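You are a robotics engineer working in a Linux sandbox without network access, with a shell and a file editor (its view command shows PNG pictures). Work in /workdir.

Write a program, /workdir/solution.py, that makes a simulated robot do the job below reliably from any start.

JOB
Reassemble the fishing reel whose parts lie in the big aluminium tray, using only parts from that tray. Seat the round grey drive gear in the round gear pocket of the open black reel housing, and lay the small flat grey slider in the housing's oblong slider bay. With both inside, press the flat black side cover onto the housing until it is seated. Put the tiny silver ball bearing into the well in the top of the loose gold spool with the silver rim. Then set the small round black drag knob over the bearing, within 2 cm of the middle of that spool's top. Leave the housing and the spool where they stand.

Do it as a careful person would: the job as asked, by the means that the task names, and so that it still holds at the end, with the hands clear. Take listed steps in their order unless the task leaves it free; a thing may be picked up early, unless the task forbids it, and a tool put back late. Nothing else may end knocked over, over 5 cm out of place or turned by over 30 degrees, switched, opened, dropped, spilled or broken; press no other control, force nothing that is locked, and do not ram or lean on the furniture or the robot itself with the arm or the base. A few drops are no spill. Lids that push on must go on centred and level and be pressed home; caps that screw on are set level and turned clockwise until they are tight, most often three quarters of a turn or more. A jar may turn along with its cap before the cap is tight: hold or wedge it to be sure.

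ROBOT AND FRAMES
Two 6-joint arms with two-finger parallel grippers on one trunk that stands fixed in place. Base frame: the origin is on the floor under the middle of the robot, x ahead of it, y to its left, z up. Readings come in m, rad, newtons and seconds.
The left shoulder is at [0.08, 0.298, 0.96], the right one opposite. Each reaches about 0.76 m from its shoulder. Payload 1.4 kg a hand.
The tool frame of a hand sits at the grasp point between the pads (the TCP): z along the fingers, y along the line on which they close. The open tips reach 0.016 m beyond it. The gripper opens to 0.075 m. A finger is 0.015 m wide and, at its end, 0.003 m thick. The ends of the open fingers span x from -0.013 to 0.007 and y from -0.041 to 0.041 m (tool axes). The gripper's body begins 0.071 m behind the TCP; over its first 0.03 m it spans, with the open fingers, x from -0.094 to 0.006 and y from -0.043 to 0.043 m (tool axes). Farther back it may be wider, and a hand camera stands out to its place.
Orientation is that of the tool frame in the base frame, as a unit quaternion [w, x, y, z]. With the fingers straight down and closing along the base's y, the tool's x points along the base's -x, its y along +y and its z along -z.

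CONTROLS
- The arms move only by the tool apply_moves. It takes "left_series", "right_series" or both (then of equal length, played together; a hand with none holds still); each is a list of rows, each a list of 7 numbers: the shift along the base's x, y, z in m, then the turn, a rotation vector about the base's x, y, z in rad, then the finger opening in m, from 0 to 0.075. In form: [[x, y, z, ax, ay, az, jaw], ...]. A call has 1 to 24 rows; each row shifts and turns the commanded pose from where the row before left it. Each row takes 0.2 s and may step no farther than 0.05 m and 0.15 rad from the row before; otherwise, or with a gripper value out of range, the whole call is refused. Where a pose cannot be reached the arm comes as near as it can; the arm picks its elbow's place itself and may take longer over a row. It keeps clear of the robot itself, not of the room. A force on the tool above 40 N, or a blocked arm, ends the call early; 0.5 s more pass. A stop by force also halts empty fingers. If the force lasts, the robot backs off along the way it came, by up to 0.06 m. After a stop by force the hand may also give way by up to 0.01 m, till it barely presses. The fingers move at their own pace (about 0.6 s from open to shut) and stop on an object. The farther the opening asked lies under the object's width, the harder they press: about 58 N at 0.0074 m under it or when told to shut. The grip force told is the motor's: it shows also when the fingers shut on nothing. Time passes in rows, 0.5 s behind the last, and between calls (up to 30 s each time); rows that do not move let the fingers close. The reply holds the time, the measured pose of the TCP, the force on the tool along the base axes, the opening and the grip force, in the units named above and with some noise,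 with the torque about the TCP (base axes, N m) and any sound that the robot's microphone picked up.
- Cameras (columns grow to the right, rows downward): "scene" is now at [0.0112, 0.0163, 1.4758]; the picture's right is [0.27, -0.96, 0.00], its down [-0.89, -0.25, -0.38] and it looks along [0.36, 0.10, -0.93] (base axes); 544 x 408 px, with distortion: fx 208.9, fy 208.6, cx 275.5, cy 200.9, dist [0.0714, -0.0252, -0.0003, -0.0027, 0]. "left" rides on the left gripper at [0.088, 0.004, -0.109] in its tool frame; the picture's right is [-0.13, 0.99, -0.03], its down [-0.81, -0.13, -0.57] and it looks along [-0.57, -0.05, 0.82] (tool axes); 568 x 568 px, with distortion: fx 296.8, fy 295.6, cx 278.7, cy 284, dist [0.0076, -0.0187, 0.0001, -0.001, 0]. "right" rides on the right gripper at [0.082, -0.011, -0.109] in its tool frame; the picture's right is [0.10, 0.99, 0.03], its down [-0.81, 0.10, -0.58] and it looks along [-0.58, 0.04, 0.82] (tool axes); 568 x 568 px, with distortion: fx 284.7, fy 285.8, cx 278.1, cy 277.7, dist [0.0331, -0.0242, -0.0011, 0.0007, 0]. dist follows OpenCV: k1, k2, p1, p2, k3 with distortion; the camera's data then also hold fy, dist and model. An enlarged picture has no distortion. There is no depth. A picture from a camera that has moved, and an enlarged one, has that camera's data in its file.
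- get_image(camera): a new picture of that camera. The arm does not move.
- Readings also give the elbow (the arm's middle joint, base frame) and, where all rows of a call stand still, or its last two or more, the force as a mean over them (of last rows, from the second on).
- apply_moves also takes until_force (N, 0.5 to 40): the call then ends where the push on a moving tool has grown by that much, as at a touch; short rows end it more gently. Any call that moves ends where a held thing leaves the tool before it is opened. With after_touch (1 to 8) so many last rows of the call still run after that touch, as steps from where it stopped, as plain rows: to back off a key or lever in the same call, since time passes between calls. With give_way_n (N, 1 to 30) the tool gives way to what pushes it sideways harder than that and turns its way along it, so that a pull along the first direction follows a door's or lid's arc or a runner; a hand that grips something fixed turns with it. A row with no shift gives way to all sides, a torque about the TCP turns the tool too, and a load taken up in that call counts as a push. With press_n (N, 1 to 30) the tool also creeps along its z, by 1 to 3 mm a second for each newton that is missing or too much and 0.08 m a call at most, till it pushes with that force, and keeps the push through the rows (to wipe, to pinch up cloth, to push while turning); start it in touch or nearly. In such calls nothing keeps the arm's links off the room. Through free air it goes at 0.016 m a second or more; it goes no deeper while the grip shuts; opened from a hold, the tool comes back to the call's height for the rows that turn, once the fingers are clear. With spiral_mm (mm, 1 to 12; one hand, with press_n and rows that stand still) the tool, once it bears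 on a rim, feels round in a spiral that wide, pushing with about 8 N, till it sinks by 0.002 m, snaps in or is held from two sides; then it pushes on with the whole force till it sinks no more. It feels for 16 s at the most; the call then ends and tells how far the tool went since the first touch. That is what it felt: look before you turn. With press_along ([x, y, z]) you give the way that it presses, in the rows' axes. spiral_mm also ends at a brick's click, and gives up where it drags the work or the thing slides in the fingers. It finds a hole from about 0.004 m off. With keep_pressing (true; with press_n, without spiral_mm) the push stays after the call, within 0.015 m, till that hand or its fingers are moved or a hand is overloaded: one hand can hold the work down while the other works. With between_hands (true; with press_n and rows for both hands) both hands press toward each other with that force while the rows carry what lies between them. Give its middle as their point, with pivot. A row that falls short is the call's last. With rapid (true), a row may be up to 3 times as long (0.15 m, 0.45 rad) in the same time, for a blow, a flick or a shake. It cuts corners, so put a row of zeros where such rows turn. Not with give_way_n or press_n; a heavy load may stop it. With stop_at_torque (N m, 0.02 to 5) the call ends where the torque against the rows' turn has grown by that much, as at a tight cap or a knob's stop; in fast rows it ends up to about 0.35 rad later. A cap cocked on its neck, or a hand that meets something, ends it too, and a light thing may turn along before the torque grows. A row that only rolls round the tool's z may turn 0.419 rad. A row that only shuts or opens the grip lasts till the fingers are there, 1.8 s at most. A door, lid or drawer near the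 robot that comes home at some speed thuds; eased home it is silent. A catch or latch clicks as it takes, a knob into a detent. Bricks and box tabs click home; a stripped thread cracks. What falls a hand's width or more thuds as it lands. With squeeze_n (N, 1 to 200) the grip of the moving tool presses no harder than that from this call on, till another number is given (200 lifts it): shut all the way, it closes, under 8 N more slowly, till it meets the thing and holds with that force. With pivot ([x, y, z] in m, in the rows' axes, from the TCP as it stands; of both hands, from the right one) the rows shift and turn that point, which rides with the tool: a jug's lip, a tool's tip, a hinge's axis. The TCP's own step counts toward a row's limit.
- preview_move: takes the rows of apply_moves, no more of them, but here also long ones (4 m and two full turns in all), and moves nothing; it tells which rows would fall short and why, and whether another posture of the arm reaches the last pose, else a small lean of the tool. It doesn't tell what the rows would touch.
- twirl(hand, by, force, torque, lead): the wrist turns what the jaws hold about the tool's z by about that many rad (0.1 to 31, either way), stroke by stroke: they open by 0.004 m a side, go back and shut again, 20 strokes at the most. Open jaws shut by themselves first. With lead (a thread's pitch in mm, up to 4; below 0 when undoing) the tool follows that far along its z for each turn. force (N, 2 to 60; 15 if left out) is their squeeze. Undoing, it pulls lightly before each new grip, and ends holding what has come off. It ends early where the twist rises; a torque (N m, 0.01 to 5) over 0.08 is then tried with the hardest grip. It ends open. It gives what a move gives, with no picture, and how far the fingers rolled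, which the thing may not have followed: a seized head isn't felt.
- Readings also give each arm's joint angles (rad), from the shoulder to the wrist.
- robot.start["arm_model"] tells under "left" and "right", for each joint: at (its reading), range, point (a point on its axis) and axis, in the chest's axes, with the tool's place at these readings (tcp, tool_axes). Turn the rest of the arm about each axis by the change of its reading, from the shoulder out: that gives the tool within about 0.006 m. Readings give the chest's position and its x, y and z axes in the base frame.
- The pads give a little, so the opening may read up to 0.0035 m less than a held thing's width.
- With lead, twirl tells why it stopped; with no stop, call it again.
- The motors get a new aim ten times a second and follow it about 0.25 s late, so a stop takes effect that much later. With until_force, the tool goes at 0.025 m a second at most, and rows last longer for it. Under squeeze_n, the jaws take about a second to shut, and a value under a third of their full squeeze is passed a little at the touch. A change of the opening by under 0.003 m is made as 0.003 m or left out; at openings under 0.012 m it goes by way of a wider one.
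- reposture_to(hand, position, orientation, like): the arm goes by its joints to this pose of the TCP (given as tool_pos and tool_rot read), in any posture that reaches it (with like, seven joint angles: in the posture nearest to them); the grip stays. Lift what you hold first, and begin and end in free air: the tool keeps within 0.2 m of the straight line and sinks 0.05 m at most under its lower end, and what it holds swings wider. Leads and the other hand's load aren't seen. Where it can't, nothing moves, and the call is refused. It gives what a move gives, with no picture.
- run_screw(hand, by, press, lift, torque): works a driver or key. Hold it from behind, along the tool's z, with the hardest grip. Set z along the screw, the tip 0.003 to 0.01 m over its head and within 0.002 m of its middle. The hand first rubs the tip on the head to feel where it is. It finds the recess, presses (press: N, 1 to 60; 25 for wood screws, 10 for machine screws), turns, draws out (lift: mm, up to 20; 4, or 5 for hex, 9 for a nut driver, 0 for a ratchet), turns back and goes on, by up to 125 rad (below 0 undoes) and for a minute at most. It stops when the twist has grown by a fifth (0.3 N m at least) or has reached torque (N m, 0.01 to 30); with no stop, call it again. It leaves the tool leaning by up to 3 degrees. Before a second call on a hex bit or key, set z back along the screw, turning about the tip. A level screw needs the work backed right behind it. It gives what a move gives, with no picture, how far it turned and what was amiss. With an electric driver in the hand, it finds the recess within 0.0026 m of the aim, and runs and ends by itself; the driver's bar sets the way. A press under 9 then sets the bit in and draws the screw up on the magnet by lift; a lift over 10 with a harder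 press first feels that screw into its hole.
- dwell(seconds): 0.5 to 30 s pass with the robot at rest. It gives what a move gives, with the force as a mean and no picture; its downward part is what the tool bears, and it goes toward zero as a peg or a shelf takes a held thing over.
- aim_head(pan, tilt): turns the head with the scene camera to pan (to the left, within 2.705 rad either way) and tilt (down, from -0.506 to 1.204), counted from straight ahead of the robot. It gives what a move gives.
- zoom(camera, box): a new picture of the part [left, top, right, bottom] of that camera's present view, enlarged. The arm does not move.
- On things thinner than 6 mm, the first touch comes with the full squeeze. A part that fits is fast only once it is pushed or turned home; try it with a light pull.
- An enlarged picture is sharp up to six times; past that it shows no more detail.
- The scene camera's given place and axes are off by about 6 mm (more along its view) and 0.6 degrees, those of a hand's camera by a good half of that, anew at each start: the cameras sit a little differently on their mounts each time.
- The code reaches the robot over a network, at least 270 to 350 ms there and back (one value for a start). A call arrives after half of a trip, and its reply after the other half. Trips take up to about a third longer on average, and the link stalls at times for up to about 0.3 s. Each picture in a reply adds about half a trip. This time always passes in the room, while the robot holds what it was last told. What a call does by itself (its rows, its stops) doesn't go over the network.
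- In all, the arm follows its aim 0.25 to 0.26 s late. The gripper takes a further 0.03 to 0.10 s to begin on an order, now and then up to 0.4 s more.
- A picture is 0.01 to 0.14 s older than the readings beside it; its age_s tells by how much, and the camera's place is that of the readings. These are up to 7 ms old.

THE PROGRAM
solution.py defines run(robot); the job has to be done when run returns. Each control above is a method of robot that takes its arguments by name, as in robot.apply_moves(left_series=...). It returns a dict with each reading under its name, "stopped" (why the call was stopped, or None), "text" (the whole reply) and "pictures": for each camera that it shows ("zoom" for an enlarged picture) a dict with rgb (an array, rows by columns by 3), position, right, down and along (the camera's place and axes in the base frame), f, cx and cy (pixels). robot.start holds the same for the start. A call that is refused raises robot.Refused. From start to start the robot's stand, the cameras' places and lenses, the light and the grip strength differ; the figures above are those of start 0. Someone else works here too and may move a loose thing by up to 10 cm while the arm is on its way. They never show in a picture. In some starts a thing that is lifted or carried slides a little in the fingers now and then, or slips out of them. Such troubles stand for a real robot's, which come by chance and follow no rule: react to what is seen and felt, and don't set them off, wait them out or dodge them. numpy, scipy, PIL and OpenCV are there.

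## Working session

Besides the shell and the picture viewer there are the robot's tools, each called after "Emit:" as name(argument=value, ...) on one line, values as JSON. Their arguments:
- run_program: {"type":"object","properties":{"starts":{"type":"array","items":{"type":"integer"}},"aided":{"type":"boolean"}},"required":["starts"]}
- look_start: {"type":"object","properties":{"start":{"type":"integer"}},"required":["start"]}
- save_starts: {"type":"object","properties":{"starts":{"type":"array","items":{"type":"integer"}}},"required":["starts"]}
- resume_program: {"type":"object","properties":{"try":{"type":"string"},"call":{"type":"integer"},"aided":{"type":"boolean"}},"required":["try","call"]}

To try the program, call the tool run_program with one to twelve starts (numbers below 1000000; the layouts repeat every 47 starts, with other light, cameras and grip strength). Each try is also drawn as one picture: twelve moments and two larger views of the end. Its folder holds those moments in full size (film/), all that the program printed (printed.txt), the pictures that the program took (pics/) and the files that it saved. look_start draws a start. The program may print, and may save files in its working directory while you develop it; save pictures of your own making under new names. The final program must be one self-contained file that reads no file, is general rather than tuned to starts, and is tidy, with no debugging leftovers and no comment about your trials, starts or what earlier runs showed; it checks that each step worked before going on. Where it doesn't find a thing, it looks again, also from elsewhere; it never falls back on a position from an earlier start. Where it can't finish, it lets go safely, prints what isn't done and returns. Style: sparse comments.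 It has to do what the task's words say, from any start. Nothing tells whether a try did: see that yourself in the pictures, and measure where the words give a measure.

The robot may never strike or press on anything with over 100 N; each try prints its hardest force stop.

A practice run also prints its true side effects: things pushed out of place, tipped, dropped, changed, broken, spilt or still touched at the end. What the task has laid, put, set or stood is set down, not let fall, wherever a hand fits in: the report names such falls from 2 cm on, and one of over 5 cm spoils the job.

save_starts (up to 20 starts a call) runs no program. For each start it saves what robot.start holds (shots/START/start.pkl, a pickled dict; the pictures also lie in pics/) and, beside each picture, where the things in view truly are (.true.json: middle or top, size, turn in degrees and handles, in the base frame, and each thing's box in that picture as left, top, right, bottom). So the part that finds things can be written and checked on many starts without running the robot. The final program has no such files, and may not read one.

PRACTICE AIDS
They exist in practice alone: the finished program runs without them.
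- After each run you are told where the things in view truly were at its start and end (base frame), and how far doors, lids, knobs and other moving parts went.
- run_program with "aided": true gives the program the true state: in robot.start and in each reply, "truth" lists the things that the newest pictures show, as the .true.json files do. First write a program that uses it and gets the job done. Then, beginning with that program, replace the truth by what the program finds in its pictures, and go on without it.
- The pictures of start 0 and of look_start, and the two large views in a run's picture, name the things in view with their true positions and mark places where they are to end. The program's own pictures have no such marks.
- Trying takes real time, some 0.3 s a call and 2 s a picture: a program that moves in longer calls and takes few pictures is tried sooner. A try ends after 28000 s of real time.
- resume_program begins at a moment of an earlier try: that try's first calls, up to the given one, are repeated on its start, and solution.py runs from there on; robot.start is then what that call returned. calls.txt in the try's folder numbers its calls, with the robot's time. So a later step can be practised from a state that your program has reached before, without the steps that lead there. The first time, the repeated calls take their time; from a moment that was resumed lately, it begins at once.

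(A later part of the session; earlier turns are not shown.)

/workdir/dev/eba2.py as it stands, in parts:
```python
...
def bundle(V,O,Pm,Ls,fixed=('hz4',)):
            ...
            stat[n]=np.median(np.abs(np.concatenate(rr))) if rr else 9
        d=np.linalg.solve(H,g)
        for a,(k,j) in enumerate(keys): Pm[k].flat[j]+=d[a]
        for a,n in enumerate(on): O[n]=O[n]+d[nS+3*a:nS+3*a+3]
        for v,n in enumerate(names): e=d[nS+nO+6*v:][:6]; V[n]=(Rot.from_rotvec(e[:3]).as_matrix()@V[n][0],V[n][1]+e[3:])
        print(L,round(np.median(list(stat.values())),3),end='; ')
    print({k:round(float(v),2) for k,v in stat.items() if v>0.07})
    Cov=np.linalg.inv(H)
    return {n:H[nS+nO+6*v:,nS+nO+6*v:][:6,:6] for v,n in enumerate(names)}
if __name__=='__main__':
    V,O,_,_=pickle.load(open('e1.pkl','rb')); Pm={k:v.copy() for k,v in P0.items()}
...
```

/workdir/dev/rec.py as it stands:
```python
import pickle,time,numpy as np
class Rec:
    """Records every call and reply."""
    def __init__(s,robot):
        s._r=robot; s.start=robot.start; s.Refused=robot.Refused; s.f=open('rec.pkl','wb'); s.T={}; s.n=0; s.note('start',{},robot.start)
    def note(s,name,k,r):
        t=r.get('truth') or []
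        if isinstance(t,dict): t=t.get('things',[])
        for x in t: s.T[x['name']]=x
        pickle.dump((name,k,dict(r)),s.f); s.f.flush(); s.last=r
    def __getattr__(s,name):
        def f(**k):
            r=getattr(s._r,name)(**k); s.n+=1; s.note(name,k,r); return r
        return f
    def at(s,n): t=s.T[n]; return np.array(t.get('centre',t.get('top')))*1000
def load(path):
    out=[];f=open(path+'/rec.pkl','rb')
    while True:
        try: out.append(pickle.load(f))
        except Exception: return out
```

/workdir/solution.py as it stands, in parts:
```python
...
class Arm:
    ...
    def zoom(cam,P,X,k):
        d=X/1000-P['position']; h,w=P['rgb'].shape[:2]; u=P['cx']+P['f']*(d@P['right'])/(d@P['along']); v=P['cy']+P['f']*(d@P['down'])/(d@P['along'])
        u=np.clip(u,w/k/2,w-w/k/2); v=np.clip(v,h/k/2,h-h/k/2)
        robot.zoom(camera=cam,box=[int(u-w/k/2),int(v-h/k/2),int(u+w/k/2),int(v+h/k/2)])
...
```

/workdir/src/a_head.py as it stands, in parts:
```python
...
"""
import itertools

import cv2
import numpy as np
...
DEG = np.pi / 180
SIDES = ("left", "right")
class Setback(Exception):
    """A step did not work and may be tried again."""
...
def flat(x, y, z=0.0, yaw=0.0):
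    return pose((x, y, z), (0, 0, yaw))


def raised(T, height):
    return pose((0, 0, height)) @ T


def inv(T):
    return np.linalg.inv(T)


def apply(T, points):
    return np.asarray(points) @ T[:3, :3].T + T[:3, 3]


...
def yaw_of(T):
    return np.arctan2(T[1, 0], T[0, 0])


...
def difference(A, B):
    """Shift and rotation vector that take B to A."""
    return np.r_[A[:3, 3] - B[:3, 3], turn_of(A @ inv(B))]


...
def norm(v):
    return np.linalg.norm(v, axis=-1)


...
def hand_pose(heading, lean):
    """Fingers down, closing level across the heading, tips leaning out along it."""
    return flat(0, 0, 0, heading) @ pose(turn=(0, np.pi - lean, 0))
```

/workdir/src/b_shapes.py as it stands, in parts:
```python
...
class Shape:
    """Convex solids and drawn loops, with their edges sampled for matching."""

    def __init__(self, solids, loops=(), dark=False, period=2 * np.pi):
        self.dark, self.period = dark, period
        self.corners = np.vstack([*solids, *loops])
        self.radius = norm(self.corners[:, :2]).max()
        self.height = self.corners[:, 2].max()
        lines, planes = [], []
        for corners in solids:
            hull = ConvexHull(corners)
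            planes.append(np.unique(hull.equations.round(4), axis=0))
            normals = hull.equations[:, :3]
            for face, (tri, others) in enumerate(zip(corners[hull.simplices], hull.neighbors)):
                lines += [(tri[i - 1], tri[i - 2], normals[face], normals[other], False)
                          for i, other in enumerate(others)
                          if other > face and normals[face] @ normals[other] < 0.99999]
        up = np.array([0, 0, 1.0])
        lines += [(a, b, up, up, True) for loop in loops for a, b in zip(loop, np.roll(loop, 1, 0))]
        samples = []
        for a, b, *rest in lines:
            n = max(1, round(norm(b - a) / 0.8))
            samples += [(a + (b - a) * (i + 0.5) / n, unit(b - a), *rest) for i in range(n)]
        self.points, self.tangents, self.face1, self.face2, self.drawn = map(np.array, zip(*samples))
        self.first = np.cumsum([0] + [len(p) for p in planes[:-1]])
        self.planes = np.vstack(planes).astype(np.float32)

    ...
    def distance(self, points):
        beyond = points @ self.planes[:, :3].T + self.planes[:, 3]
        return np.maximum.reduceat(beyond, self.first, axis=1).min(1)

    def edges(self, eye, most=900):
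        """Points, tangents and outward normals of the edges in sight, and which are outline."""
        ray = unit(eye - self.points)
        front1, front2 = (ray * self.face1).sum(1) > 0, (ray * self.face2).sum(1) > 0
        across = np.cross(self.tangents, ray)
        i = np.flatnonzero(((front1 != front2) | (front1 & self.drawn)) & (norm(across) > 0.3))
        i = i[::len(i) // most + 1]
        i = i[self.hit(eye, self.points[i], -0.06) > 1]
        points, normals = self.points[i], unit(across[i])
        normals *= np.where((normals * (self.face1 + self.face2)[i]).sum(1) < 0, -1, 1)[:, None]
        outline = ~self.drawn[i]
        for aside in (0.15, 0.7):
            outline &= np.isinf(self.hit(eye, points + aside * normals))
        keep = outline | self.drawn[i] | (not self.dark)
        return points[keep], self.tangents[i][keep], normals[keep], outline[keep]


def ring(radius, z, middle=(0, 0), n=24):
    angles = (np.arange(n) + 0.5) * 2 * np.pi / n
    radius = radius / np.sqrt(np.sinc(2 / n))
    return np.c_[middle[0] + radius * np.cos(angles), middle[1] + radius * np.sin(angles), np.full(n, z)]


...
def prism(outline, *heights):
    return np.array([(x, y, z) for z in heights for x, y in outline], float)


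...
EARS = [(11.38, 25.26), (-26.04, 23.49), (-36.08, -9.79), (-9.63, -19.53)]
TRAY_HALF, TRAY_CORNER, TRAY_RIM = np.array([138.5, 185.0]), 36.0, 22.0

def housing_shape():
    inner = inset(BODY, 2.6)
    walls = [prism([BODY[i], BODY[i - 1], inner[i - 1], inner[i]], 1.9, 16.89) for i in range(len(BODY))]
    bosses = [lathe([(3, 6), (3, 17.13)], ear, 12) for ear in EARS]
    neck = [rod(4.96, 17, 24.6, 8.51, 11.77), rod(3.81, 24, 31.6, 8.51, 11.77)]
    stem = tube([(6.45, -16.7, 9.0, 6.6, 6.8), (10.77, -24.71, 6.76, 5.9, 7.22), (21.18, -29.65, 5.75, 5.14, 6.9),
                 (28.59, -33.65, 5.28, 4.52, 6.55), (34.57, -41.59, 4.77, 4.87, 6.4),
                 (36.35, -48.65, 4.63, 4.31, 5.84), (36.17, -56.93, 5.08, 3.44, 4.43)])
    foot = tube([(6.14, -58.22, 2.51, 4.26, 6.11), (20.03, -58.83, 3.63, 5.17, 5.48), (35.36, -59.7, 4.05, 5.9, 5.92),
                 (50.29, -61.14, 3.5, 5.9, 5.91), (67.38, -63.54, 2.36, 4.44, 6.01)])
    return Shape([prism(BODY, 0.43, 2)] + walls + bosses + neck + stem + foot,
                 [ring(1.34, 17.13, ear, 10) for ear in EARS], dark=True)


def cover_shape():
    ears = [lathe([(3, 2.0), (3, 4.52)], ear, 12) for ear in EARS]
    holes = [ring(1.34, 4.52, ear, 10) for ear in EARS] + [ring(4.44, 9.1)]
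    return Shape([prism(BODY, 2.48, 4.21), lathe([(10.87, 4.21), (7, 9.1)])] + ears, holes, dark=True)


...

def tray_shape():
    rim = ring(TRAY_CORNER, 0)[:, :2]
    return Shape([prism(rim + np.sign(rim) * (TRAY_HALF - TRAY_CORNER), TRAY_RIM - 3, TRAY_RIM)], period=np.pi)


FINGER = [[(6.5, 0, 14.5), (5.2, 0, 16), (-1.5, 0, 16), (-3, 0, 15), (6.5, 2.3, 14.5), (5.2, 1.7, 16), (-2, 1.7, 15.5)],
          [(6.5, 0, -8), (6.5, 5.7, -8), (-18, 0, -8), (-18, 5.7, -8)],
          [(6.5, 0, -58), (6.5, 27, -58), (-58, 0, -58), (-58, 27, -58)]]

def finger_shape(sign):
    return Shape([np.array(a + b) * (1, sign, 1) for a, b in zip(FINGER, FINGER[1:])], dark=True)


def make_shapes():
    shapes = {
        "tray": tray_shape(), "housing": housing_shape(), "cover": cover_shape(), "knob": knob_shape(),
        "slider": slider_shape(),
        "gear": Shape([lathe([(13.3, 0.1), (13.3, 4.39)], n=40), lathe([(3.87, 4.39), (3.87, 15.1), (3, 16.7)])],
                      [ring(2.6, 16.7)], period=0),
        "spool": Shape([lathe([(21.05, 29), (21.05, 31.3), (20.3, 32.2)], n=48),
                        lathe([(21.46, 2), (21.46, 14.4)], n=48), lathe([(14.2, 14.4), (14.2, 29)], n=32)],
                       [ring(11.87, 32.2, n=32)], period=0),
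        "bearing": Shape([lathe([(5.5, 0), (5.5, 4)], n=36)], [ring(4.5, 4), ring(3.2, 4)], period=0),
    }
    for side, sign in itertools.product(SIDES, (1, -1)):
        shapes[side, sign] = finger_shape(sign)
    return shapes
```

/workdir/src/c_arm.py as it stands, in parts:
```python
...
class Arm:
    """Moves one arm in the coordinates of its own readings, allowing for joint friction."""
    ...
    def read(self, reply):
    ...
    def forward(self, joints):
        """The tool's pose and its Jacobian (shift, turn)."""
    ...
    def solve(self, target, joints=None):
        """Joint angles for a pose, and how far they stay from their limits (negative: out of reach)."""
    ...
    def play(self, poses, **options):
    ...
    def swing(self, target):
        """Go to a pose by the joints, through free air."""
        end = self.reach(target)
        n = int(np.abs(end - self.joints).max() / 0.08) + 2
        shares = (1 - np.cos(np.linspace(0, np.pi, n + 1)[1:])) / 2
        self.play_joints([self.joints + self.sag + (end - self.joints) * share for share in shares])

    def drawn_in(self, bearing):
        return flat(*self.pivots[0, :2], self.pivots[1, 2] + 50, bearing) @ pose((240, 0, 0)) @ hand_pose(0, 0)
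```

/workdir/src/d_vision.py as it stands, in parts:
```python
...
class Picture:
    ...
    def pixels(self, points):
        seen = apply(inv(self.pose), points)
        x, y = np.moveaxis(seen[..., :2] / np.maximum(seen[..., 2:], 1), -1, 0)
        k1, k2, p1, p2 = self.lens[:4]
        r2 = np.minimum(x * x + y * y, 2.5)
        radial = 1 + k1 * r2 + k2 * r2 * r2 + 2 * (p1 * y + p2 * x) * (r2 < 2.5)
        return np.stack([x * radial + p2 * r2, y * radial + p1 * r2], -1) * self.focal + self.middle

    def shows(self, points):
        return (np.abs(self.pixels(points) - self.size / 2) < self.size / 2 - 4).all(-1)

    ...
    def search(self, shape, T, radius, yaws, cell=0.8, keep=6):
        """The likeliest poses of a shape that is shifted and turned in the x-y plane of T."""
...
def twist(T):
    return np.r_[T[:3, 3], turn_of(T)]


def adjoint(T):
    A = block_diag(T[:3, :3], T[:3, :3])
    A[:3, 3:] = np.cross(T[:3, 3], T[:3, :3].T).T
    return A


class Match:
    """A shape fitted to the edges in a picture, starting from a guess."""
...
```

```bash
cd /workdir && cat >> t2.py <<'EOF'
o=0
for p,g,e in D:
    f=r.fun[o:o+len(e)]; o+=len(e); print(g,np.percentile(f,[5,25,50,75,95]), e[np.abs(f)>0.5][::25].round().tolist())
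EOF
python3 t2.py | tail -5
python3 - <<'EOF'
s=open('/workdir/src/b_shapes.py').read()
i=s.index('FINGER = ');j=s.index('def finger_shape')
s=s[:i]+'''FINGER = [[(6.5, 0.1, 15), (5, 0.1, 16), (-2, 0.1, 16), (-6, 0.1, 14), (6.5, 2.5, 15), (6.5, 3.05, 14), (-2, 2.5, 15.5)],
          [(6.5, 0, -12.3), (6.5, 7.7, -12.3), (-25, 0, -12.3), (-25, 7.7, -12.3)],
          [(6.5, 0, -58), (6.5, 26.75, -58), (-58, 0, -58), (-58, 26.75, -58)]]


'''+s[j:]
i=s.index('def tray_shape');j=s.index('FINGER = ')
s=s[:i]+'''def rounded(half, radius):
    corners = ring(radius, 0)[:, :2]
    return corners + np.sign(corners) * (half - radius)


def tray_shape():
    return Shape([prism(rounded(TRAY_FLOOR + 22.5, 44), TRAY_RIM - 3, TRAY_RIM)],
                 [prism(rounded(TRAY_FLOOR, 18), 0.5)], period=np.pi)


'''+s[j:]
s=s.replace("TRAY_HALF, TRAY_CORNER, TRAY_RIM = np.array([138.5, 185.0]), 36.0, 22.0","TRAY_FLOOR, TRAY_RIM = np.array([116.5, 162.0]), 22.0")
s=s.replace("dark=False, period=2 * np.pi):\n        self.dark, self.period = dark, period","dark=False, plain=False, period=2 * np.pi):\n        self.dark, self.plain, self.period = dark, plain, period")
s=s.replace("(not self.dark)","(not self.plain)").replace("for ear in EARS], dark=True)","for ear in EARS], dark=True, plain=True)").replace("holes, dark=True)","holes, dark=True, plain=True)").replace("FINGER[1:])], dark=True)","FINGER[1:])], dark=True, plain=True)")
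i=s.index('def finger_shape');j=s.index('def make_shapes')
s=s[:i]+'''def fingers_shape(gap):
    return Shape([(np.array(a + b) + (0, gap / 2, 0)) * (1, sign, 1)
                  for a, b in zip(FINGER, FINGER[1:]) for sign in (1, -1)], dark=True, plain=True)


'''+s[j:]
s=s.replace("    shapes = {\n","    return {\n"); s=s[:s.index("    for side, sign in itertools.product")]
open('/workdir/src/b_shapes.py','w').write(s)
EOF
cat > t3.py <<'EOF'
from dev.core import *
F=fingers_shape(75); E=[]
for s in range(50):
    st=pickle.load(open(f'shots/{s}/start.pkl','rb'))
    class R: start=st
    for side in SIDES:
        a=Arm(R,side); p=Picture(st['pictures'][side]); p.pose=inv(a.tool)@p.told
        ms=[Match(p,F,g,np.eye(4),np.diag([4,4,4,.006,.006,.006])**2,lambda X:X[:,2]<-45,3) for g in p.search(F,np.eye(4),14,[0],keep=2)]
        m=max(ms,key=lambda m:m.score); E.append(np.r_[twist(m.pose)*[1,1,1,1e3,1e3,1e3],m.score])
E=np.array(E); k=E[:,6]>0.6; print(np.sort(E[:,6])[:15]); print(k.sum(),E[k].mean(0),E[k].std(0))
EOF
python3 t3.py
```

```text
74.89999999999999 [-0.19 -0.    0.02  0.05  0.21] []
50.2 [-0.15 -0.07 -0.04 -0.01  0.04] []
30.0 [-0.13 -0.03 -0.01  0.03  0.08] []
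14.9 [-0.02  0.    0.02  0.04  0.09] []
0.0 [-1.24 -1.21 -1.18 -1.12 -0.45] [[276.0, 232.0], [267.0, 257.0], [260.0, 282.0], [253.0, 307.0], [246.0, 332.0], [240.0, 357.0], [232.0, 382.0], [223.0, 407.0], [208.0, 432.0], [192.0, 457.0], [176.0, 482.0], [161.0, 507.0], [145.0, 532.0], [327.0, 270.0], [356.0, 346.0], [223.0, 408.0], [201.0, 444.0], [442.0, 479.0], [470.0, 514.0]]
[0.12 0.13 0.13 0.15 0.19 0.2  0.2  0.21 0.21 0.22 0.24 0.24 0.28 0.29 0.29]
40 [-0.35 -0.2  -1.5   0.18 -3.86 -1.71  0.69] [3.41 2.21 3.05 3.01 2.98 3.65 0.05]
```

```bash
cd /workdir && cat > src/e_world.py <<'EOF'


# ---------------------------------------------------------------- estimation

class World:
    """A tree of frames whose errors make up the state of a Kalman filter."""

    OFFSETS = [0.02, 0.03, 0.03, 0.05, 0.05, 0.04]
    PLAY = np.array([2.5, 2, 2.5, 4, 3, 3]) / 1000
    BENDING = [0.015] * 3

    def __init__(self, arms):
        self.arms, self.links, self.slots = arms, {}, {}
        self.state, self.cov = np.zeros(0), np.zeros((0, 0))
        self.last = {side: arm.joints for side, arm in arms.items()}
        for side in arms:
            self.put(side, None, None, np.r_[self.OFFSETS, self.PLAY, self.BENDING])

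    def put(self, name, parent, T, sigma):
        if name not in self.slots:
            self.slots[name] = len(self.state) + np.arange(len(sigma))
            self.state, self.cov = np.pad(self.state, (0, len(sigma))), np.pad(self.cov, (0, len(sigma)))
        slot = self.slots[name]
        self.links[name] = parent, T
        self.state[slot] = self.cov[slot] = self.cov[:, slot] = 0
        self.loosen(name, sigma)

    def loosen(self, name, sigma):
        slot = self.slots[name]
        self.cov[slot, slot] += np.square(sigma)

    def parent(self, name):
        return self.links.get(name, [None])[0]

    def drift(self, side):
        """Forget the joints' play as far as the arm has moved."""
        joints, slot = self.arms[side].joints, self.slots[side]
        way, self.last[side] = np.abs(joints - self.last[side]), joints
        kept = np.ones(len(self.state))
        kept[slot[6:12]] = np.exp(-way / 0.01 - way.sum() / 0.1)
        self.state *= kept
        self.cov *= np.outer(kept, kept)
        self.loosen(side, np.r_[[0.003 * np.sqrt(way.sum())] * 6, self.PLAY * np.sqrt(1 - kept[slot[6:12]] ** 2), 0, 0, 0])

    def joint_errors(self, side, joints):
        """The matrix that turns an arm's part of the state into errors of its joint angles."""
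        T, J = self.arms[side].forward(joints)
        lever = J[2] + np.cross(J[3:].T, T[:3, :3] @ (-40, 0, -130))[:, 2]
        return np.c_[np.eye(6), np.eye(6), np.diag(lever / (1, 300, 300, 100, 1, 1))[:, 1:4]]

    def reading(self, side, T):
        """What an arm has to read for its tool to be truly at T."""
        arm = self.arms[side]
        joints = arm.solve(T)[0]
        told = arm.forward(joints - self.joint_errors(side, joints) @ self.state[self.slots[side]])[0]
        return told @ inv(arm.forward(joints)[0]) @ T

    def chain(self, name):
        """A frame's pose, and how the state moves it."""
        J = np.zeros((6, len(self.state)))
        if name is None:
            return np.eye(4), J
        slot = self.slots[name]
        if name in self.arms:
            arm = self.arms[name]
            errors = self.joint_errors(name, arm.joints)
            T, by_joints = arm.forward(arm.joints + errors @ self.state[slot])
            J[:, slot] = adjoint(pose(T[:3, 3])) @ by_joints @ errors
            return T, J
        parent, link = self.links[name]
        T, J = self.chain(parent)
        T = T @ link @ pose(self.state[slot[:3]])
        J[:, slot] = adjoint(T)
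        return T @ pose(turn=self.state[slot[3:]]), J

    def pose(self, name, frame=None):
        return inv(self.chain(frame)[0]) @ self.chain(name)[0]

    def view(self, name, camera):
        (T, J), (C, K) = self.chain(name), self.chain(camera)
        return inv(C) @ T, adjoint(inv(T)) @ (J - K)

    def spread(self, name, camera):
        J = self.view(name, camera)[1]
        return J @ self.cov @ J.T + MODEL_ERROR

    def observe(self, name, camera, seen, info):
        """Take in a pose seen from a camera, unless it is far too unlikely."""
        prior = self.state.copy()
        for _ in range(4):
            T, J = self.view(name, camera)
            weight = np.linalg.solve(np.eye(6) + info @ (J @ self.cov @ J.T + MODEL_ERROR), info)
            news = twist(inv(T) @ seen) + J @ (self.state - prior)
            gain = self.cov @ J.T @ weight
            self.state = prior + gain @ news
        self.surprise = news @ weight @ news
        if self.surprise > 50:
            self.state = prior
            return False
        self.cov -= gain @ J @ self.cov
        self.cov = (self.cov + self.cov.T) / 2
        return True


MODEL_ERROR = np.diag([0.15, 0.15, 0.15, 0.008, 0.008, 0.004]) ** 2
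LYING = np.array([10, 10, 0.2, 0.01, 0.01, 0.25])
NUDGED = np.array([1, 1, 0.05, 0.003, 0.003, 0.03])
SHAKEN = np.array([1, 1, 1, 0.04, 0.04, 0.04])
PARTS = ["housing", "cover", "spool", "knob", "gear", "slider", "bearing"]
LEAST_SCORE = {"tray": 0.3, "housing": 0.5, "cover": 0.5, "spool": 0.45, "knob": 0.5, "gear": 0.4, "slider": 0.4,
               "bearing": 0.4, "left": 0.45, "right": 0.45}


class Eyes:
    """Takes pictures and keeps the world up to date from them."""

    def __init__(self, robot, arms, world):
        self.robot, self.arms, self.world = robot, arms, world
        self.shapes = make_shapes()
        self.whole = {name: Picture(robot.start["pictures"][name]) for name in ("scene", *SIDES)}
        self.mounts = {side: inv(arms[side].tool) @ self.whole[side].told for side in SIDES}
        for side in SIDES:
            world.put(side + " camera", side, self.mounts[side], [4, 4, 4, 0.005, 0.005, 0.005])

    def snap(self, camera, points=None):
        """A picture, enlarged to take in the given points."""
        frame = camera + " camera"
        if points is None:
            picture = Picture(self.robot.get_image(camera=camera)["pictures"][camera])
        else:
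            whole = self.whole[camera]
            whole.pose = self.world.pose(frame)
            spots = whole.pixels(points)
            half = np.clip((np.ptp(spots, axis=0) / whole.size).max(), 0.17, 0.99) * whole.size / 2
            middle = np.clip((spots.min(0) + spots.max(0)) / 2, half, whole.size - half)
            area = [int(v) for v in np.r_[middle - half, middle + half]]
            picture = Picture(self.robot.zoom(camera=camera, box=area)["pictures"]["zoom"])
        if camera in self.arms:
            arm = self.arms[camera]
            arm.pose = picture.told @ inv(self.mounts[camera])
            arm.joints = arm.solve(arm.pose, arm.joints)[0]
            self.shapes[camera] = fingers_shape(arm.gap)
            self.world.drift(camera)
        picture.camera, picture.frame, picture.pose = camera, frame, self.world.pose(frame)
        return picture

    def screen(self, name, picture):
        """A test for points that other things hide in a picture."""
        others = [other for other in PARTS + [picture.camera] if other != name and other in self.world.links]
        back = {other: inv(self.world.pose(other)) for other in others + [name] if other in self.world.links}

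        def hidden(points):
            out = np.zeros(len(points), bool)
            for other in others:
                eye = apply(back[other], picture.pose[:3, 3])
                out |= self.shapes[other].hit(eye, apply(back[other], points), 0.6) < 1 - 1.5 / norm(eye)
            if picture.camera in self.arms:
                eye, local = apply(back[picture.camera], picture.pose[:3, 3]), apply(back[picture.camera], points)
                out |= np.cross(local - eye, (6.5, 0, -40) - eye)[:, 1] > 0
            return out
        return hidden

    def find(self, name, picture, T, radius, turn, spread, levels=(0,)):
        """Matches for a thing near T, the best first."""
        shape = self.shapes[name]
        cell = np.clip(shape.radius / 60, 0.8, 2.5)
        step = 3 * cell / shape.radius
        n = int(min(turn, shape.period / 2) / step + 0.5)
        hidden = self.screen(name, picture)
        matches = [Match(picture, shape, guess, guess, spread, hidden, 2.5 * cell)
                   for level in levels
                   for guess in picture.search(shape, T @ pose((0, 0, level)), radius, np.arange(-n, n + 1) * step, cell)]
        return sorted((match for match in matches if match.share > 0.3), key=lambda match: -match.score)

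    def accept(self, name, picture, match):
        return (match.score > LEAST_SCORE[name]
                and self.world.observe(name, picture.frame, inv(picture.pose) @ match.pose, match.info))

    def track(self, name, picture):
        """Fit a thing where it is expected, searching as widely as it is uncertain."""
        picture.pose, T = self.world.pose(picture.frame), self.world.pose(name)
        shape, spread = self.shapes[name], self.world.spread(name, picture.frame)
        if picture.shows(apply(T, shape.corners)).mean() < 0.3:
            return False
        sigma, hidden = np.sqrt(np.diag(spread)), self.screen(name, picture)
        guesses = [T]
        if norm(sigma[:3]) > 2:
            levels = (-sigma[2], 0, sigma[2]) if sigma[2] > 6 else (0,)
            near = self.find(name, picture, T, 3 * norm(sigma[:3]), 2.5 * sigma[5], spread, levels)
            guesses += [match.pose for match in near[:1]]
        matches = [Match(picture, shape, guess, T, spread, hidden) for guess in guesses]
        return self.accept(name, picture, max(matches, key=lambda match: match.score))

    def look(self, side, *wanted):
        """Look through a hand's camera; returns the wanted things that were not found."""
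        world = self.world
        points = [apply(world.pose(side), box((6,), (-45, 45), (-20, 25)))]
        for name in wanted:
            margin = min(6 + 2 * np.sqrt(np.trace(world.spread(name, side + " camera")[:3, :3])), 40)
            points += [apply(world.pose(name), self.shapes[name].corners) + shift for shift in ring(margin, 0, n=6)]
        picture = self.snap(side, np.vstack(points))
        self.track(side, picture)
        for name in PARTS:
            if world.parent(name) == "floor":
                world.loosen(name, 0.2 * NUDGED)
                if name not in wanted:
                    self.track(name, picture)
        missing = []
        for name in wanted:
            doubt = NUDGED if world.parent(name) == "floor" else SHAKEN
            for scale in (0.5, 4):
                world.loosen(name, scale * doubt)
                if self.track(name, picture):
                    break
            else:
                missing.append(name)
        return missing
EOF
cat > src/f_job.py <<'EOF'


# ---------------------------------------------------------------- the job

class Grip:
    """Where the pads meet a part: spot, height of the fingertips, width, and headings (None: any)."""

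    def __init__(self, spot, tips, width, headings=None):
        self.spot, self.tips, self.width, self.headings = np.array(spot, float), tips, width, headings

    def hand(self, T, heading, lean):
        hand = hand_pose(heading, lean)
        lowest = apply(hand, [(6, 0, 15.6), (-2, 0, 16)])[:, 2].min()
        along = (lowest + self.spot[2] - self.tips - 2 * hand[2, 0]) / hand[2, 2]
        return pose(apply(T, self.spot)) @ hand @ pose((-2, 0, -along))


ACROSS_X, ACROSS_Y = np.array([90, -90]) * DEG, np.array([0, 180]) * DEG
GRIPS = {
    "gear": [Grip((0, 0, 11.5), 6.5, 7.7)],
    "slider": [Grip((0, 5, 3), 0, 21, ACROSS_X), Grip((0, 0.4, 2), 0, 27, ACROSS_Y)],
    "cover": [Grip((-10.5, 1, 3.3), 0.5, 56, ACROSS_X)],
    "bearing": [Grip((0, 0, 2.5), 0, 11)],
    "knob": [Grip((0, 0, 2), 0, 25.4)],
}
GOALS = {
    "gear": ("housing", [flat(0, 0, 2.6)]),
    "slider": ("housing", [flat(-18, 2, 8), flat(-18, 2, 8, np.pi)]),
    "cover": ("housing", [flat(0, 0, 14.6)]),
    "bearing": ("spool", [flat(0, 0, 23)]),
    "knob": ("spool", [flat(0, 0, 32.2)]),
}


class Job:
    def __init__(self, robot):
        self.robot = robot
        self.arms = {side: Arm(robot, side) for side in SIDES}
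        self.world = World(self.arms)
        self.eyes = Eyes(robot, self.arms, self.world)
        self.out, self.calibrated = set(SIDES), set()

    # -- moving

    def height(self, side):
        return apply(self.world.pose(side, "floor"), [(6, 0, 15.6), (-2, 0, 16)])[:, 2].min()

    def go(self, side, T, pace=6.0):
        self.arms[side].go(self.world.reading(side, T), pace)

    def rise(self, side, height):
        if self.height(side) < height - 3:
            self.go(side, raised(self.world.pose(side), height - self.height(side)), 10)

    def park(self, side):
        if side in self.out:
            arm = self.arms[side]
            if side in self.calibrated:
                self.rise(side, 90)
            arm.swing(arm.drawn_in(arm.bearing(arm.pose[:3, 3])))
            arm.swing(arm.drawn_in(10 * DEG * np.sign(arm.pivots[0, 1])))
            self.out.remove(side)

    def bring(self, side):
        """Bring an arm out over the tray and, the first time, learn its errors there."""
        if side in self.out:
            return
        for other in SIDES:
            self.park(other)
        arm, world = self.arms[side], self.world
        middle = apply(world.pose("housing"), (35, -60, 0))
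        bearing = arm.bearing(middle)
        radius = np.clip(norm(middle[:2] - arm.pivots[0, :2]), 380, 470)
        arm.jaw = 60
        self.out.add(side)
        arm.swing(arm.drawn_in(bearing))
        arm.swing(flat(*arm.pivots[0, :2], middle[2] + 110, bearing) @ pose((radius, 0, 0)) @ hand_pose(0, 12 * DEG))
        if side not in self.calibrated:
            if not self.eyes.track(side, self.eyes.snap(side, apply(world.pose(side), box((6,), (-55, 55), (-35, 25))))):
                raise Setback(f"the {side} camera does not see its fingers")
        picture = self.eyes.snap(side)
        if sum(self.eyes.track(name, picture) for name in PARTS[:4] if world.parent(name)) < 2:
            raise Setback(f"the {side} camera does not see the parts")
        self.calibrated.add(side)

    def travel(self, side, T, height):
        """Go over T, with the fingertips at a height above the tray's floor."""
        self.rise(side, height)
        tips = apply(inv(self.world.pose("floor")) @ T, [(6, 0, 15.6), (-2, 0, 16)])[:, 2].min()
        self.go(side, raised(T, height - tips), 18)

    # -- finding

    def find_tray(self):
        world, eyes = self.world, self.eyes
        for pan in (0.0, 0.4, -0.4):
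            self.robot.aim_head(pan=pan, tilt=1.05)
            told = Picture(self.robot.get_image(camera="scene")["pictures"]["scene"]).told
            world.put("scene camera", None, told, [6, 6, 9, 0.01, 0.01, 0.01])
            world.put("floor", None, flat(0, 0, self.arms["left"].pivots[1, 2] - 200), [0, 0, 20, 0, 0, 0])
            ahead = world.pose("floor") @ flat(0, 0, 0, pan) @ pose((420, 0, 0))
            picture = eyes.snap("scene", apply(ahead, box((-260, 300), (-420, 420), (0,))))
            found = eyes.find("tray", picture, ahead, 260, np.pi, np.diag([20, 20, 20, 0.01, 0.01, 0.1]) ** 2, (-12, 12))
            if found:
                T = found[0].pose
                world.put("tray", "floor", flat(*T[:2, 3], 0, yaw_of(T)), [30, 30, 4, 0.01, 0.01, 0.1])
                if eyes.accept("tray", picture, found[0]):
                    return
                del world.links["tray"]
        raise Setback("the tray was not found")

    def inside_tray(self, points):
        """How far points lie inside the edge of the tray's floor."""
        beyond = np.abs(apply(inv(self.world.pose("tray")), points)[..., :2]) - (TRAY_FLOOR - 18)
        return 18 - norm(np.maximum(beyond, 0)) - np.minimum(beyond.max(-1), 0)

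    def seek(self, name, picture):
        """Search the whole tray for a part."""
        world, eyes = self.world, self.eyes
        world.links.pop(name, None)
        picture.pose = world.pose(picture.frame)
        middle = world.pose("floor") @ flat(*world.pose("tray")[:2, 3])
        for match in eyes.find(name, picture, middle, 175, np.pi, np.diag(LYING ** 2) + MODEL_ERROR):
            if self.inside_tray(match.pose[:3, 3]) > 0:
                world.put(name, "floor", flat(*match.pose[:2, 3], 0, yaw_of(match.pose)), LYING * (5, 5, 1, 1, 1, 1))
                if eyes.accept(name, picture, match):
                    return True
                del world.links[name]
        return False

    def survey(self):
        for side in SIDES:
            self.park(side)
        if not self.world.parent("tray"):
            self.find_tray()
        corners = box(*np.outer(TRAY_FLOOR + 6, (-1, 1)), (0, 25))
        self.overview = self.eyes.snap("scene", apply(self.world.pose("tray"), corners))
        for name in PARTS:
            if not self.world.parent(name):
                self.seek(name, self.overview)

    def see(self, side, *names):
        missing = self.eyes.look(side, *names)
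        if missing:
            raise Setback(f"the {missing[0]} is not where it was expected")

    # -- planning

    def clearance(self, points, skip):
        """The least room between points and the tray's wall or the known parts."""
        up = apply(inv(self.world.pose("floor")), points)[:, 2]
        room = np.maximum(self.inside_tray(points) + 4 + 0.5 * up, up - TRAY_RIM).min()
        for name in PARTS:
            if name != skip and self.world.parent(name):
                room = min(room, self.eyes.shapes[name].distance(apply(inv(self.world.pose(name)), points)).min())
        return room

    def cost(self, side, hand, name, gap):
        """How awkward a pose of the hand is; infinite if it cannot be taken."""
        arm = self.arms[side]
        joints, margin = arm.solve(self.world.reading(side, hand))
        if margin > 0.04:
            margin = min(margin, arm.solve(self.world.reading(side, raised(hand, 45)), joints)[1])
        if margin < 0.04:
            return np.inf
        fingers = np.array([(x, sign * (gap / 2 + y), z) for sign in (1, -1)
                            for z, back, thick in ((15, -3, 2.5), (10, -8, 3.7), (4, -13, 4.8), (-4, -19, 6.2), (-16, -28, 9))
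                            for x in np.linspace(back, 6.5, 5) for y in (0, thick)])
        room = self.clearance(apply(hand, fingers), name)
        camera = apply(hand @ self.eyes.mounts[side], [(0, 0, -10)])
        room = min(room, (self.clearance(camera, name) - 26) / 3)
        return 4 * max(0, 0.3 - margin) / 0.3 + max(0, 2.5 - room) ** 2 + joints[5] ** 2 + max(0, 215 - camera[0, 0]) / 10

    def best_heading(self, side, name, grip, T, lean, gap):
        headings = self.arms[side].bearing(T[:3, 3]) + np.arange(-75, 76, 15) * DEG
        return min((self.cost(side, grip.hand(T, heading, lean), name, gap), heading) for heading in headings)

    def plan(self, name, source, goals):
        """The easiest way to take a part from one pose to any of some others."""
        plans = []
        for side, grip, lean, goal in itertools.product(SIDES, GRIPS[name], np.arange(0, 33, 4) * DEG, goals):
            ends = (source, grip.width + 8), (goal, grip.width + 2)
            if grip.headings is None:
                ways = [[self.best_heading(side, name, grip, T, lean, gap) for T, gap in ends]]
            else:
                ways = [[(self.cost(side, grip.hand(T, yaw_of(T) + turn, lean), name, gap), yaw_of(T) + turn)
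                         for T, gap in ends] for turn in grip.headings]
            for (taking, first), (leaving, last) in ways:
                plans.append(Plan(taking + leaving + (lean / DEG - 8) ** 2 / 150, side, grip, lean, first, last, goal))
        return min(plans, key=lambda plan: plan.cost)

    # -- handling

    def line_up(self, side, target, names, slack):
        """Bring the tool to a target that moves with what the camera sees."""
        for _ in range(4):
            for _ in range(8):
                self.go(side, target())
                error = difference(target(), self.world.pose(side))
                if norm(error[:2]) < 0.7 * slack and abs(error[2]) < 2:
                    break
            self.see(side, *names)
            if norm(difference(target(), self.world.pose(side))[:2]) < slack:
                return

    def pick(self, name, plan):
        side, grip, world = plan.side, plan.grip, self.world
        arm = self.arms[side]
        turn = plan.first - yaw_of(world.pose(name))

        def hand(height):
            T = world.pose(name)
            return raised(grip.hand(T, plan.first if grip.headings is None else yaw_of(T) + turn, plan.lean), height)

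        self.bring(side)
        self.rise(side, 55)
        arm.jaw = grip.width + 8
        self.travel(side, hand(0), 55)
        self.see(side, name)
        self.go(side, hand(25), 10)
        self.see(side, name)
        self.line_up(side, lambda: hand(self.eyes.shapes[name].height - grip.tips + 2), [name], 1.5)
        arm.glide(world.reading(side, hand(-1 if grip.tips < 1 else 0)), 4)
        self.see(side, name)
        arm.squeeze(20)
        held = world.pose(name, side)
        held[1, 3] -= apply(held, grip.spot)[1]
        world.put(name, side, held, 1.5 * SHAKEN)
        self.rise(side, 30 + grip.tips)
        self.see(side, name)

    def place(self, name, plan, base):
        side, world = plan.side, self.world
        seat = inv(world.pose(base)) @ plan.goal

        def hand(height):
            goal = world.pose(base) @ raised(seat, height)
            T = goal @ world.pose(side, name)
            if plan.grip.headings is None:
                T = goal @ flat(0, 0, 0, plan.last - np.arctan2(-T[0, 1], T[1, 1])) @ world.pose(side, name)
            return T

        top = self.eyes.shapes[base].height
        self.travel(side, hand(0), top + 13 + plan.grip.tips)
        self.see(side, base, name)
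        self.line_up(side, lambda: hand(top - seat[2, 3] + 5), [base, name], 0.8)
        return hand


Plan = namedtuple("Plan", "cost side grip lean first last goal")
EOF
python3 - <<'EOF'
s=open('/workdir/src/a_head.py').read()
s=s.replace("import itertools\n","import itertools\nfrom collections import namedtuple\n")
open('/workdir/src/a_head.py','w').write(s)
s=open('/workdir/src/c_arm.py').read()
s="\n\n"+s+'''
    def squeeze(self, newtons):
        self.jaw = 0
        self.play([self.aim] * 8, squeeze_n=newtons)

    def open(self, gap):
        self.jaw = min(gap, 75)
        self.play([self.aim] * 4)
'''
open('/workdir/src/c_arm.py','w').write(s)
EOF
cat > dev/hooks.py <<'EOF'

import sys,time,os; sys.path.insert(0,'/workdir/dev')
from rec import Rec
np.set_printoptions(precision=1,suppress=True,linewidth=200)
LOG=open('log.txt','w'); ROBOT=[None]; T0=time.time()
def log(*a): print(f'[{ROBOT[0].n}]',*a,file=LOG,flush=True)
os.makedirs('ov',exist_ok=True)
def tw(T): return twist(T)*[1,1,1,1/DEG,1/DEG,1/DEG]
_accept=Eyes.accept
def accept(self,name,picture,match):
    pre=self.world.pose(name); self.world.surprise=-1
    if not hasattr(picture,'ov'): picture.ov=(255*(picture.rgb/255.)**0.7).astype(np.uint8); picture.n=ROBOT[0].n
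    ok=_accept(self,name,picture,match)
    if hasattr(match,'edges'):
        for u in picture.pixels(apply(match.pose,match.edges[0])): cv2.circle(picture.ov,(int(u[0]*16),int(u[1]*16)),10,(0,255,0) if ok else (255,0,0),-1,cv2.LINE_AA,4)
    cv2.imwrite(f'ov/{picture.n:04d}.jpg',picture.ov[...,::-1])
    log(f'   {name} {"ok" if ok else "NO"} sc {match.score:.2f} sh {match.share:.2f} chi {self.world.surprise:.0f} d',tw(inv(pre)@match.pose))
    return ok
Eyes.accept=accept
def traced(cls,n):
    f=getattr(cls,n)
    def g(self,*a,**k):
        log(n,*[x for x in a if isinstance(x,(str,int,float))],f't={time.time()-T0:.0f}'); r=f(self,*a,**k)
        if isinstance(r,Plan): log('  plan',round(r.cost,1),r.side,r.grip.width,np.array([r.lean,r.first,r.last])/DEG)
        return r
    setattr(cls,n,g)
for _n in ('survey','bring','pick','place','plan','line_up','check','set_down','route','recover','press_cover'):
    if hasattr(Job,_n): traced(Job,_n)
_glide=Arm.glide
def glide(self,target,*a,**k):
    d=difference(target,self.pose)[:3]; r=_glide(self,target,*a,**k); log('   glide',d,'err',(self.pose-target)[:3,3],'F',self.force,'gap',round(self.gap,1)); return r
Arm.glide=glide
NAMES={'main drive gear':'gear','gear pocket':'housing','oscillation slider':'slider','reel side cover':'cover','large ball bearing':'bearing','gold spool':'spool','loose drag knob':'knob'}
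def truths():
    T=ROBOT[0].T
    return '; '.join(f"{v} {np.array(T[k].get('centre',T[k].get('top')))*1000} y{T[k].get('yaw')} t{T[k].get('tilt')}" for k,v in NAMES.items() if k in T)
EOF
cat > dev/t_gear.py <<'EOF'
def run(robot):
    robot=ROBOT[0]=Rec(robot); j=Job(robot); w=j.world
    j.survey(); log(truths())
    for name,(base,seats) in GOALS.items():
        plan=j.plan(name,w.pose(name),[w.pose(base)@s for s in seats]); side=plan.side; arm=j.arms[side]
        if not np.isfinite(plan.cost): continue
        seat=inv(w.pose(base))@plan.goal
        j.pick(name,plan); hand=j.place(name,plan._replace(goal=w.pose(base)@seat),base)
        if name=='gear': j.line_up(side,lambda:hand(7),[base],0.6)
        arm.glide(w.reading(side,hand(-3)),3); j.eyes.look(side,base,name); log('DOWN',tw(w.pose(name,base)),truths())
        arm.open(arm.gap+5); w.put(name,base,w.pose(name,base),1.5*SHAKEN); j.eyes.look(side,base,name); log('OPEN',tw(w.pose(name,base)))
        j.rise(side,50); j.eyes.look(side,base,name); log('UP',tw(w.pose(name,base)),truths())
EOF
cat > mk.sh <<'EOF'
cat /workdir/src/*.py /workdir/dev/hooks.py /workdir/dev/$1.py > /workdir/solution.py
EOF
sh mk.sh t_gear; python3 -m pyflakes solution.py 2>/dev/null | head
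```

```text
(no output)
```

Emit:
run_program(starts=[0], aided=true)

```text
start 0: the program crashed; ended at 180 s after 110 calls; force stops 0; side effects: none; picture: runs/016_start0/film.png
truly, at the start (base frame, m): main drive gear middle [0.505, -0.013, 0.774], turned 64.0 degrees; gear pocket top [0.474, 0.145, 0.768], turned -111.0 degrees; oscillation slider middle [0.489, 0.099, 0.769], turned -97.0 degrees; slider bay top [0.481, 0.161, 0.773], turned -111.0 degrees; open reel housing middle [0.451, 0.138, 0.774], turned -111.0 degrees; large ball bearing middle [0.312, 0.066, 0.767], turned -108.0 degrees; gold spool well top [0.31, 0.19, 0.788], turned -85.0 degrees; loose drag knob middle [0.374, 0.118, 0.77], turned -159.0 degrees; gold spool middle [0.31, 0.19, 0.781], turned -85.0 degrees; green handled pliers handle middle [0.365, -0.287, 0.768], turned to 0.0 degrees (shut 0.0, open 32.0); green handled pliers middle [0.374, -0.276, 0.768], turned 180.0 degrees; fresh tissue middle [0.499, -0.433, 0.802], its own corners [[0.548, -0.378, 0.803], [0.428, -0.412, 0.805], [0.45, -0.487, 0.79], [0.57, -0.454, 0.793]], 100% lying open; small blue pliers handle middle [0.386, -0.246, 0.767], turned to -0.0 degrees (shut 0.0, open 32.0); striped tissue pack middle [0.496, -0.403, 0.781]; small blue pliers middle [0.396, -0.237, 0.767], turned 173.0 degrees; claw hammer middle [0.455, -0.316, 0.774], turned -153.0 degrees
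truly, at the end (base frame, m): main drive gear middle [0.476, 0.144, 0.779], turned 77.0 degrees; gear pocket top [0.475, 0.144, 0.768], turned -112.0 degrees; oscillation slider middle [0.481, 0.163, 0.78], turned 70.0 degrees; slider bay top [0.482, 0.16, 0.773], turned -112.0 degrees; open reel housing middle [0.452, 0.138, 0.774], turned -112.0 degrees; large ball bearing middle [0.313, 0.066, 0.767], turned -109.0 degrees; gold spool well top [0.311, 0.19, 0.788], turned -85.0 degrees; loose drag knob middle [0.375, 0.118, 0.77], turned -159.0 degrees; gold spool middle [0.311, 0.19, 0.781], turned -86.0 degrees; large cross screwdriver bit middle [0.477, 0.217, 0.769], turned -16.0 degrees; bit extension middle [0.492, 0.218, 0.77], turned -83.0 degrees; greasy tissue shred middle [0.454, 0.112, 0.767], turned -108.0 degrees; cover screw middle [0.446, 0.111, 0.767], turned -84.0 degrees; medium flat screwdriver bit middle [0.469, 0.241, 0.769], turned -96.0 degrees; cover screw middle [0.47, 0.086, 0.767], turned -36.0 degrees; multitool handle middle [0.561, 0.188, 0.772], turned to 0.0 degrees (shut 42.0, open 0.0)
truly, parts that move: green handled pliers handle turns from 0 (shut) to 32 (open) degrees: 0 at the start, 0 to 0 on the way, 0 at the end; small blue pliers handle turns from 0 (shut) to 32 (open) degrees: -0 at the start, -0 to -0 on the way, -0 at the end; yellow lined reel crank turns from 0 (shut) to 360 (open) degrees: 0 at the start, 0 to 0 on the way, 0 at the end; blue banded reel crank turns from 0 (shut) to 360 (open) degrees: 0 at the start, 0 to 0 on the way, 0 at the end; multitool handle turns from 42 (shut) to 0 (open) degrees: 0 at the start, 0 to 0 on the way, 0 at the end
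Traceback (most recent call last):
  File "solution.py", line 1035, in run
    plan=j.plan(name,w.pose(name),[w.pose(base)@s for s in seats]); side=plan.side; arm=j.arms[side]
                     ~~~~~~^^^^^^
  File "solution.py", line 604, in pose
    return inv(self.chain(frame)[0]) @ self.chain(name)[0]
                                       ~~~~~~~~~~^^^^^^
  File "solution.py", line 597, in chain
    parent, link = self.links[name]
                   ~~~~~~~~~~^^^^^^
KeyError: 'cover'
```

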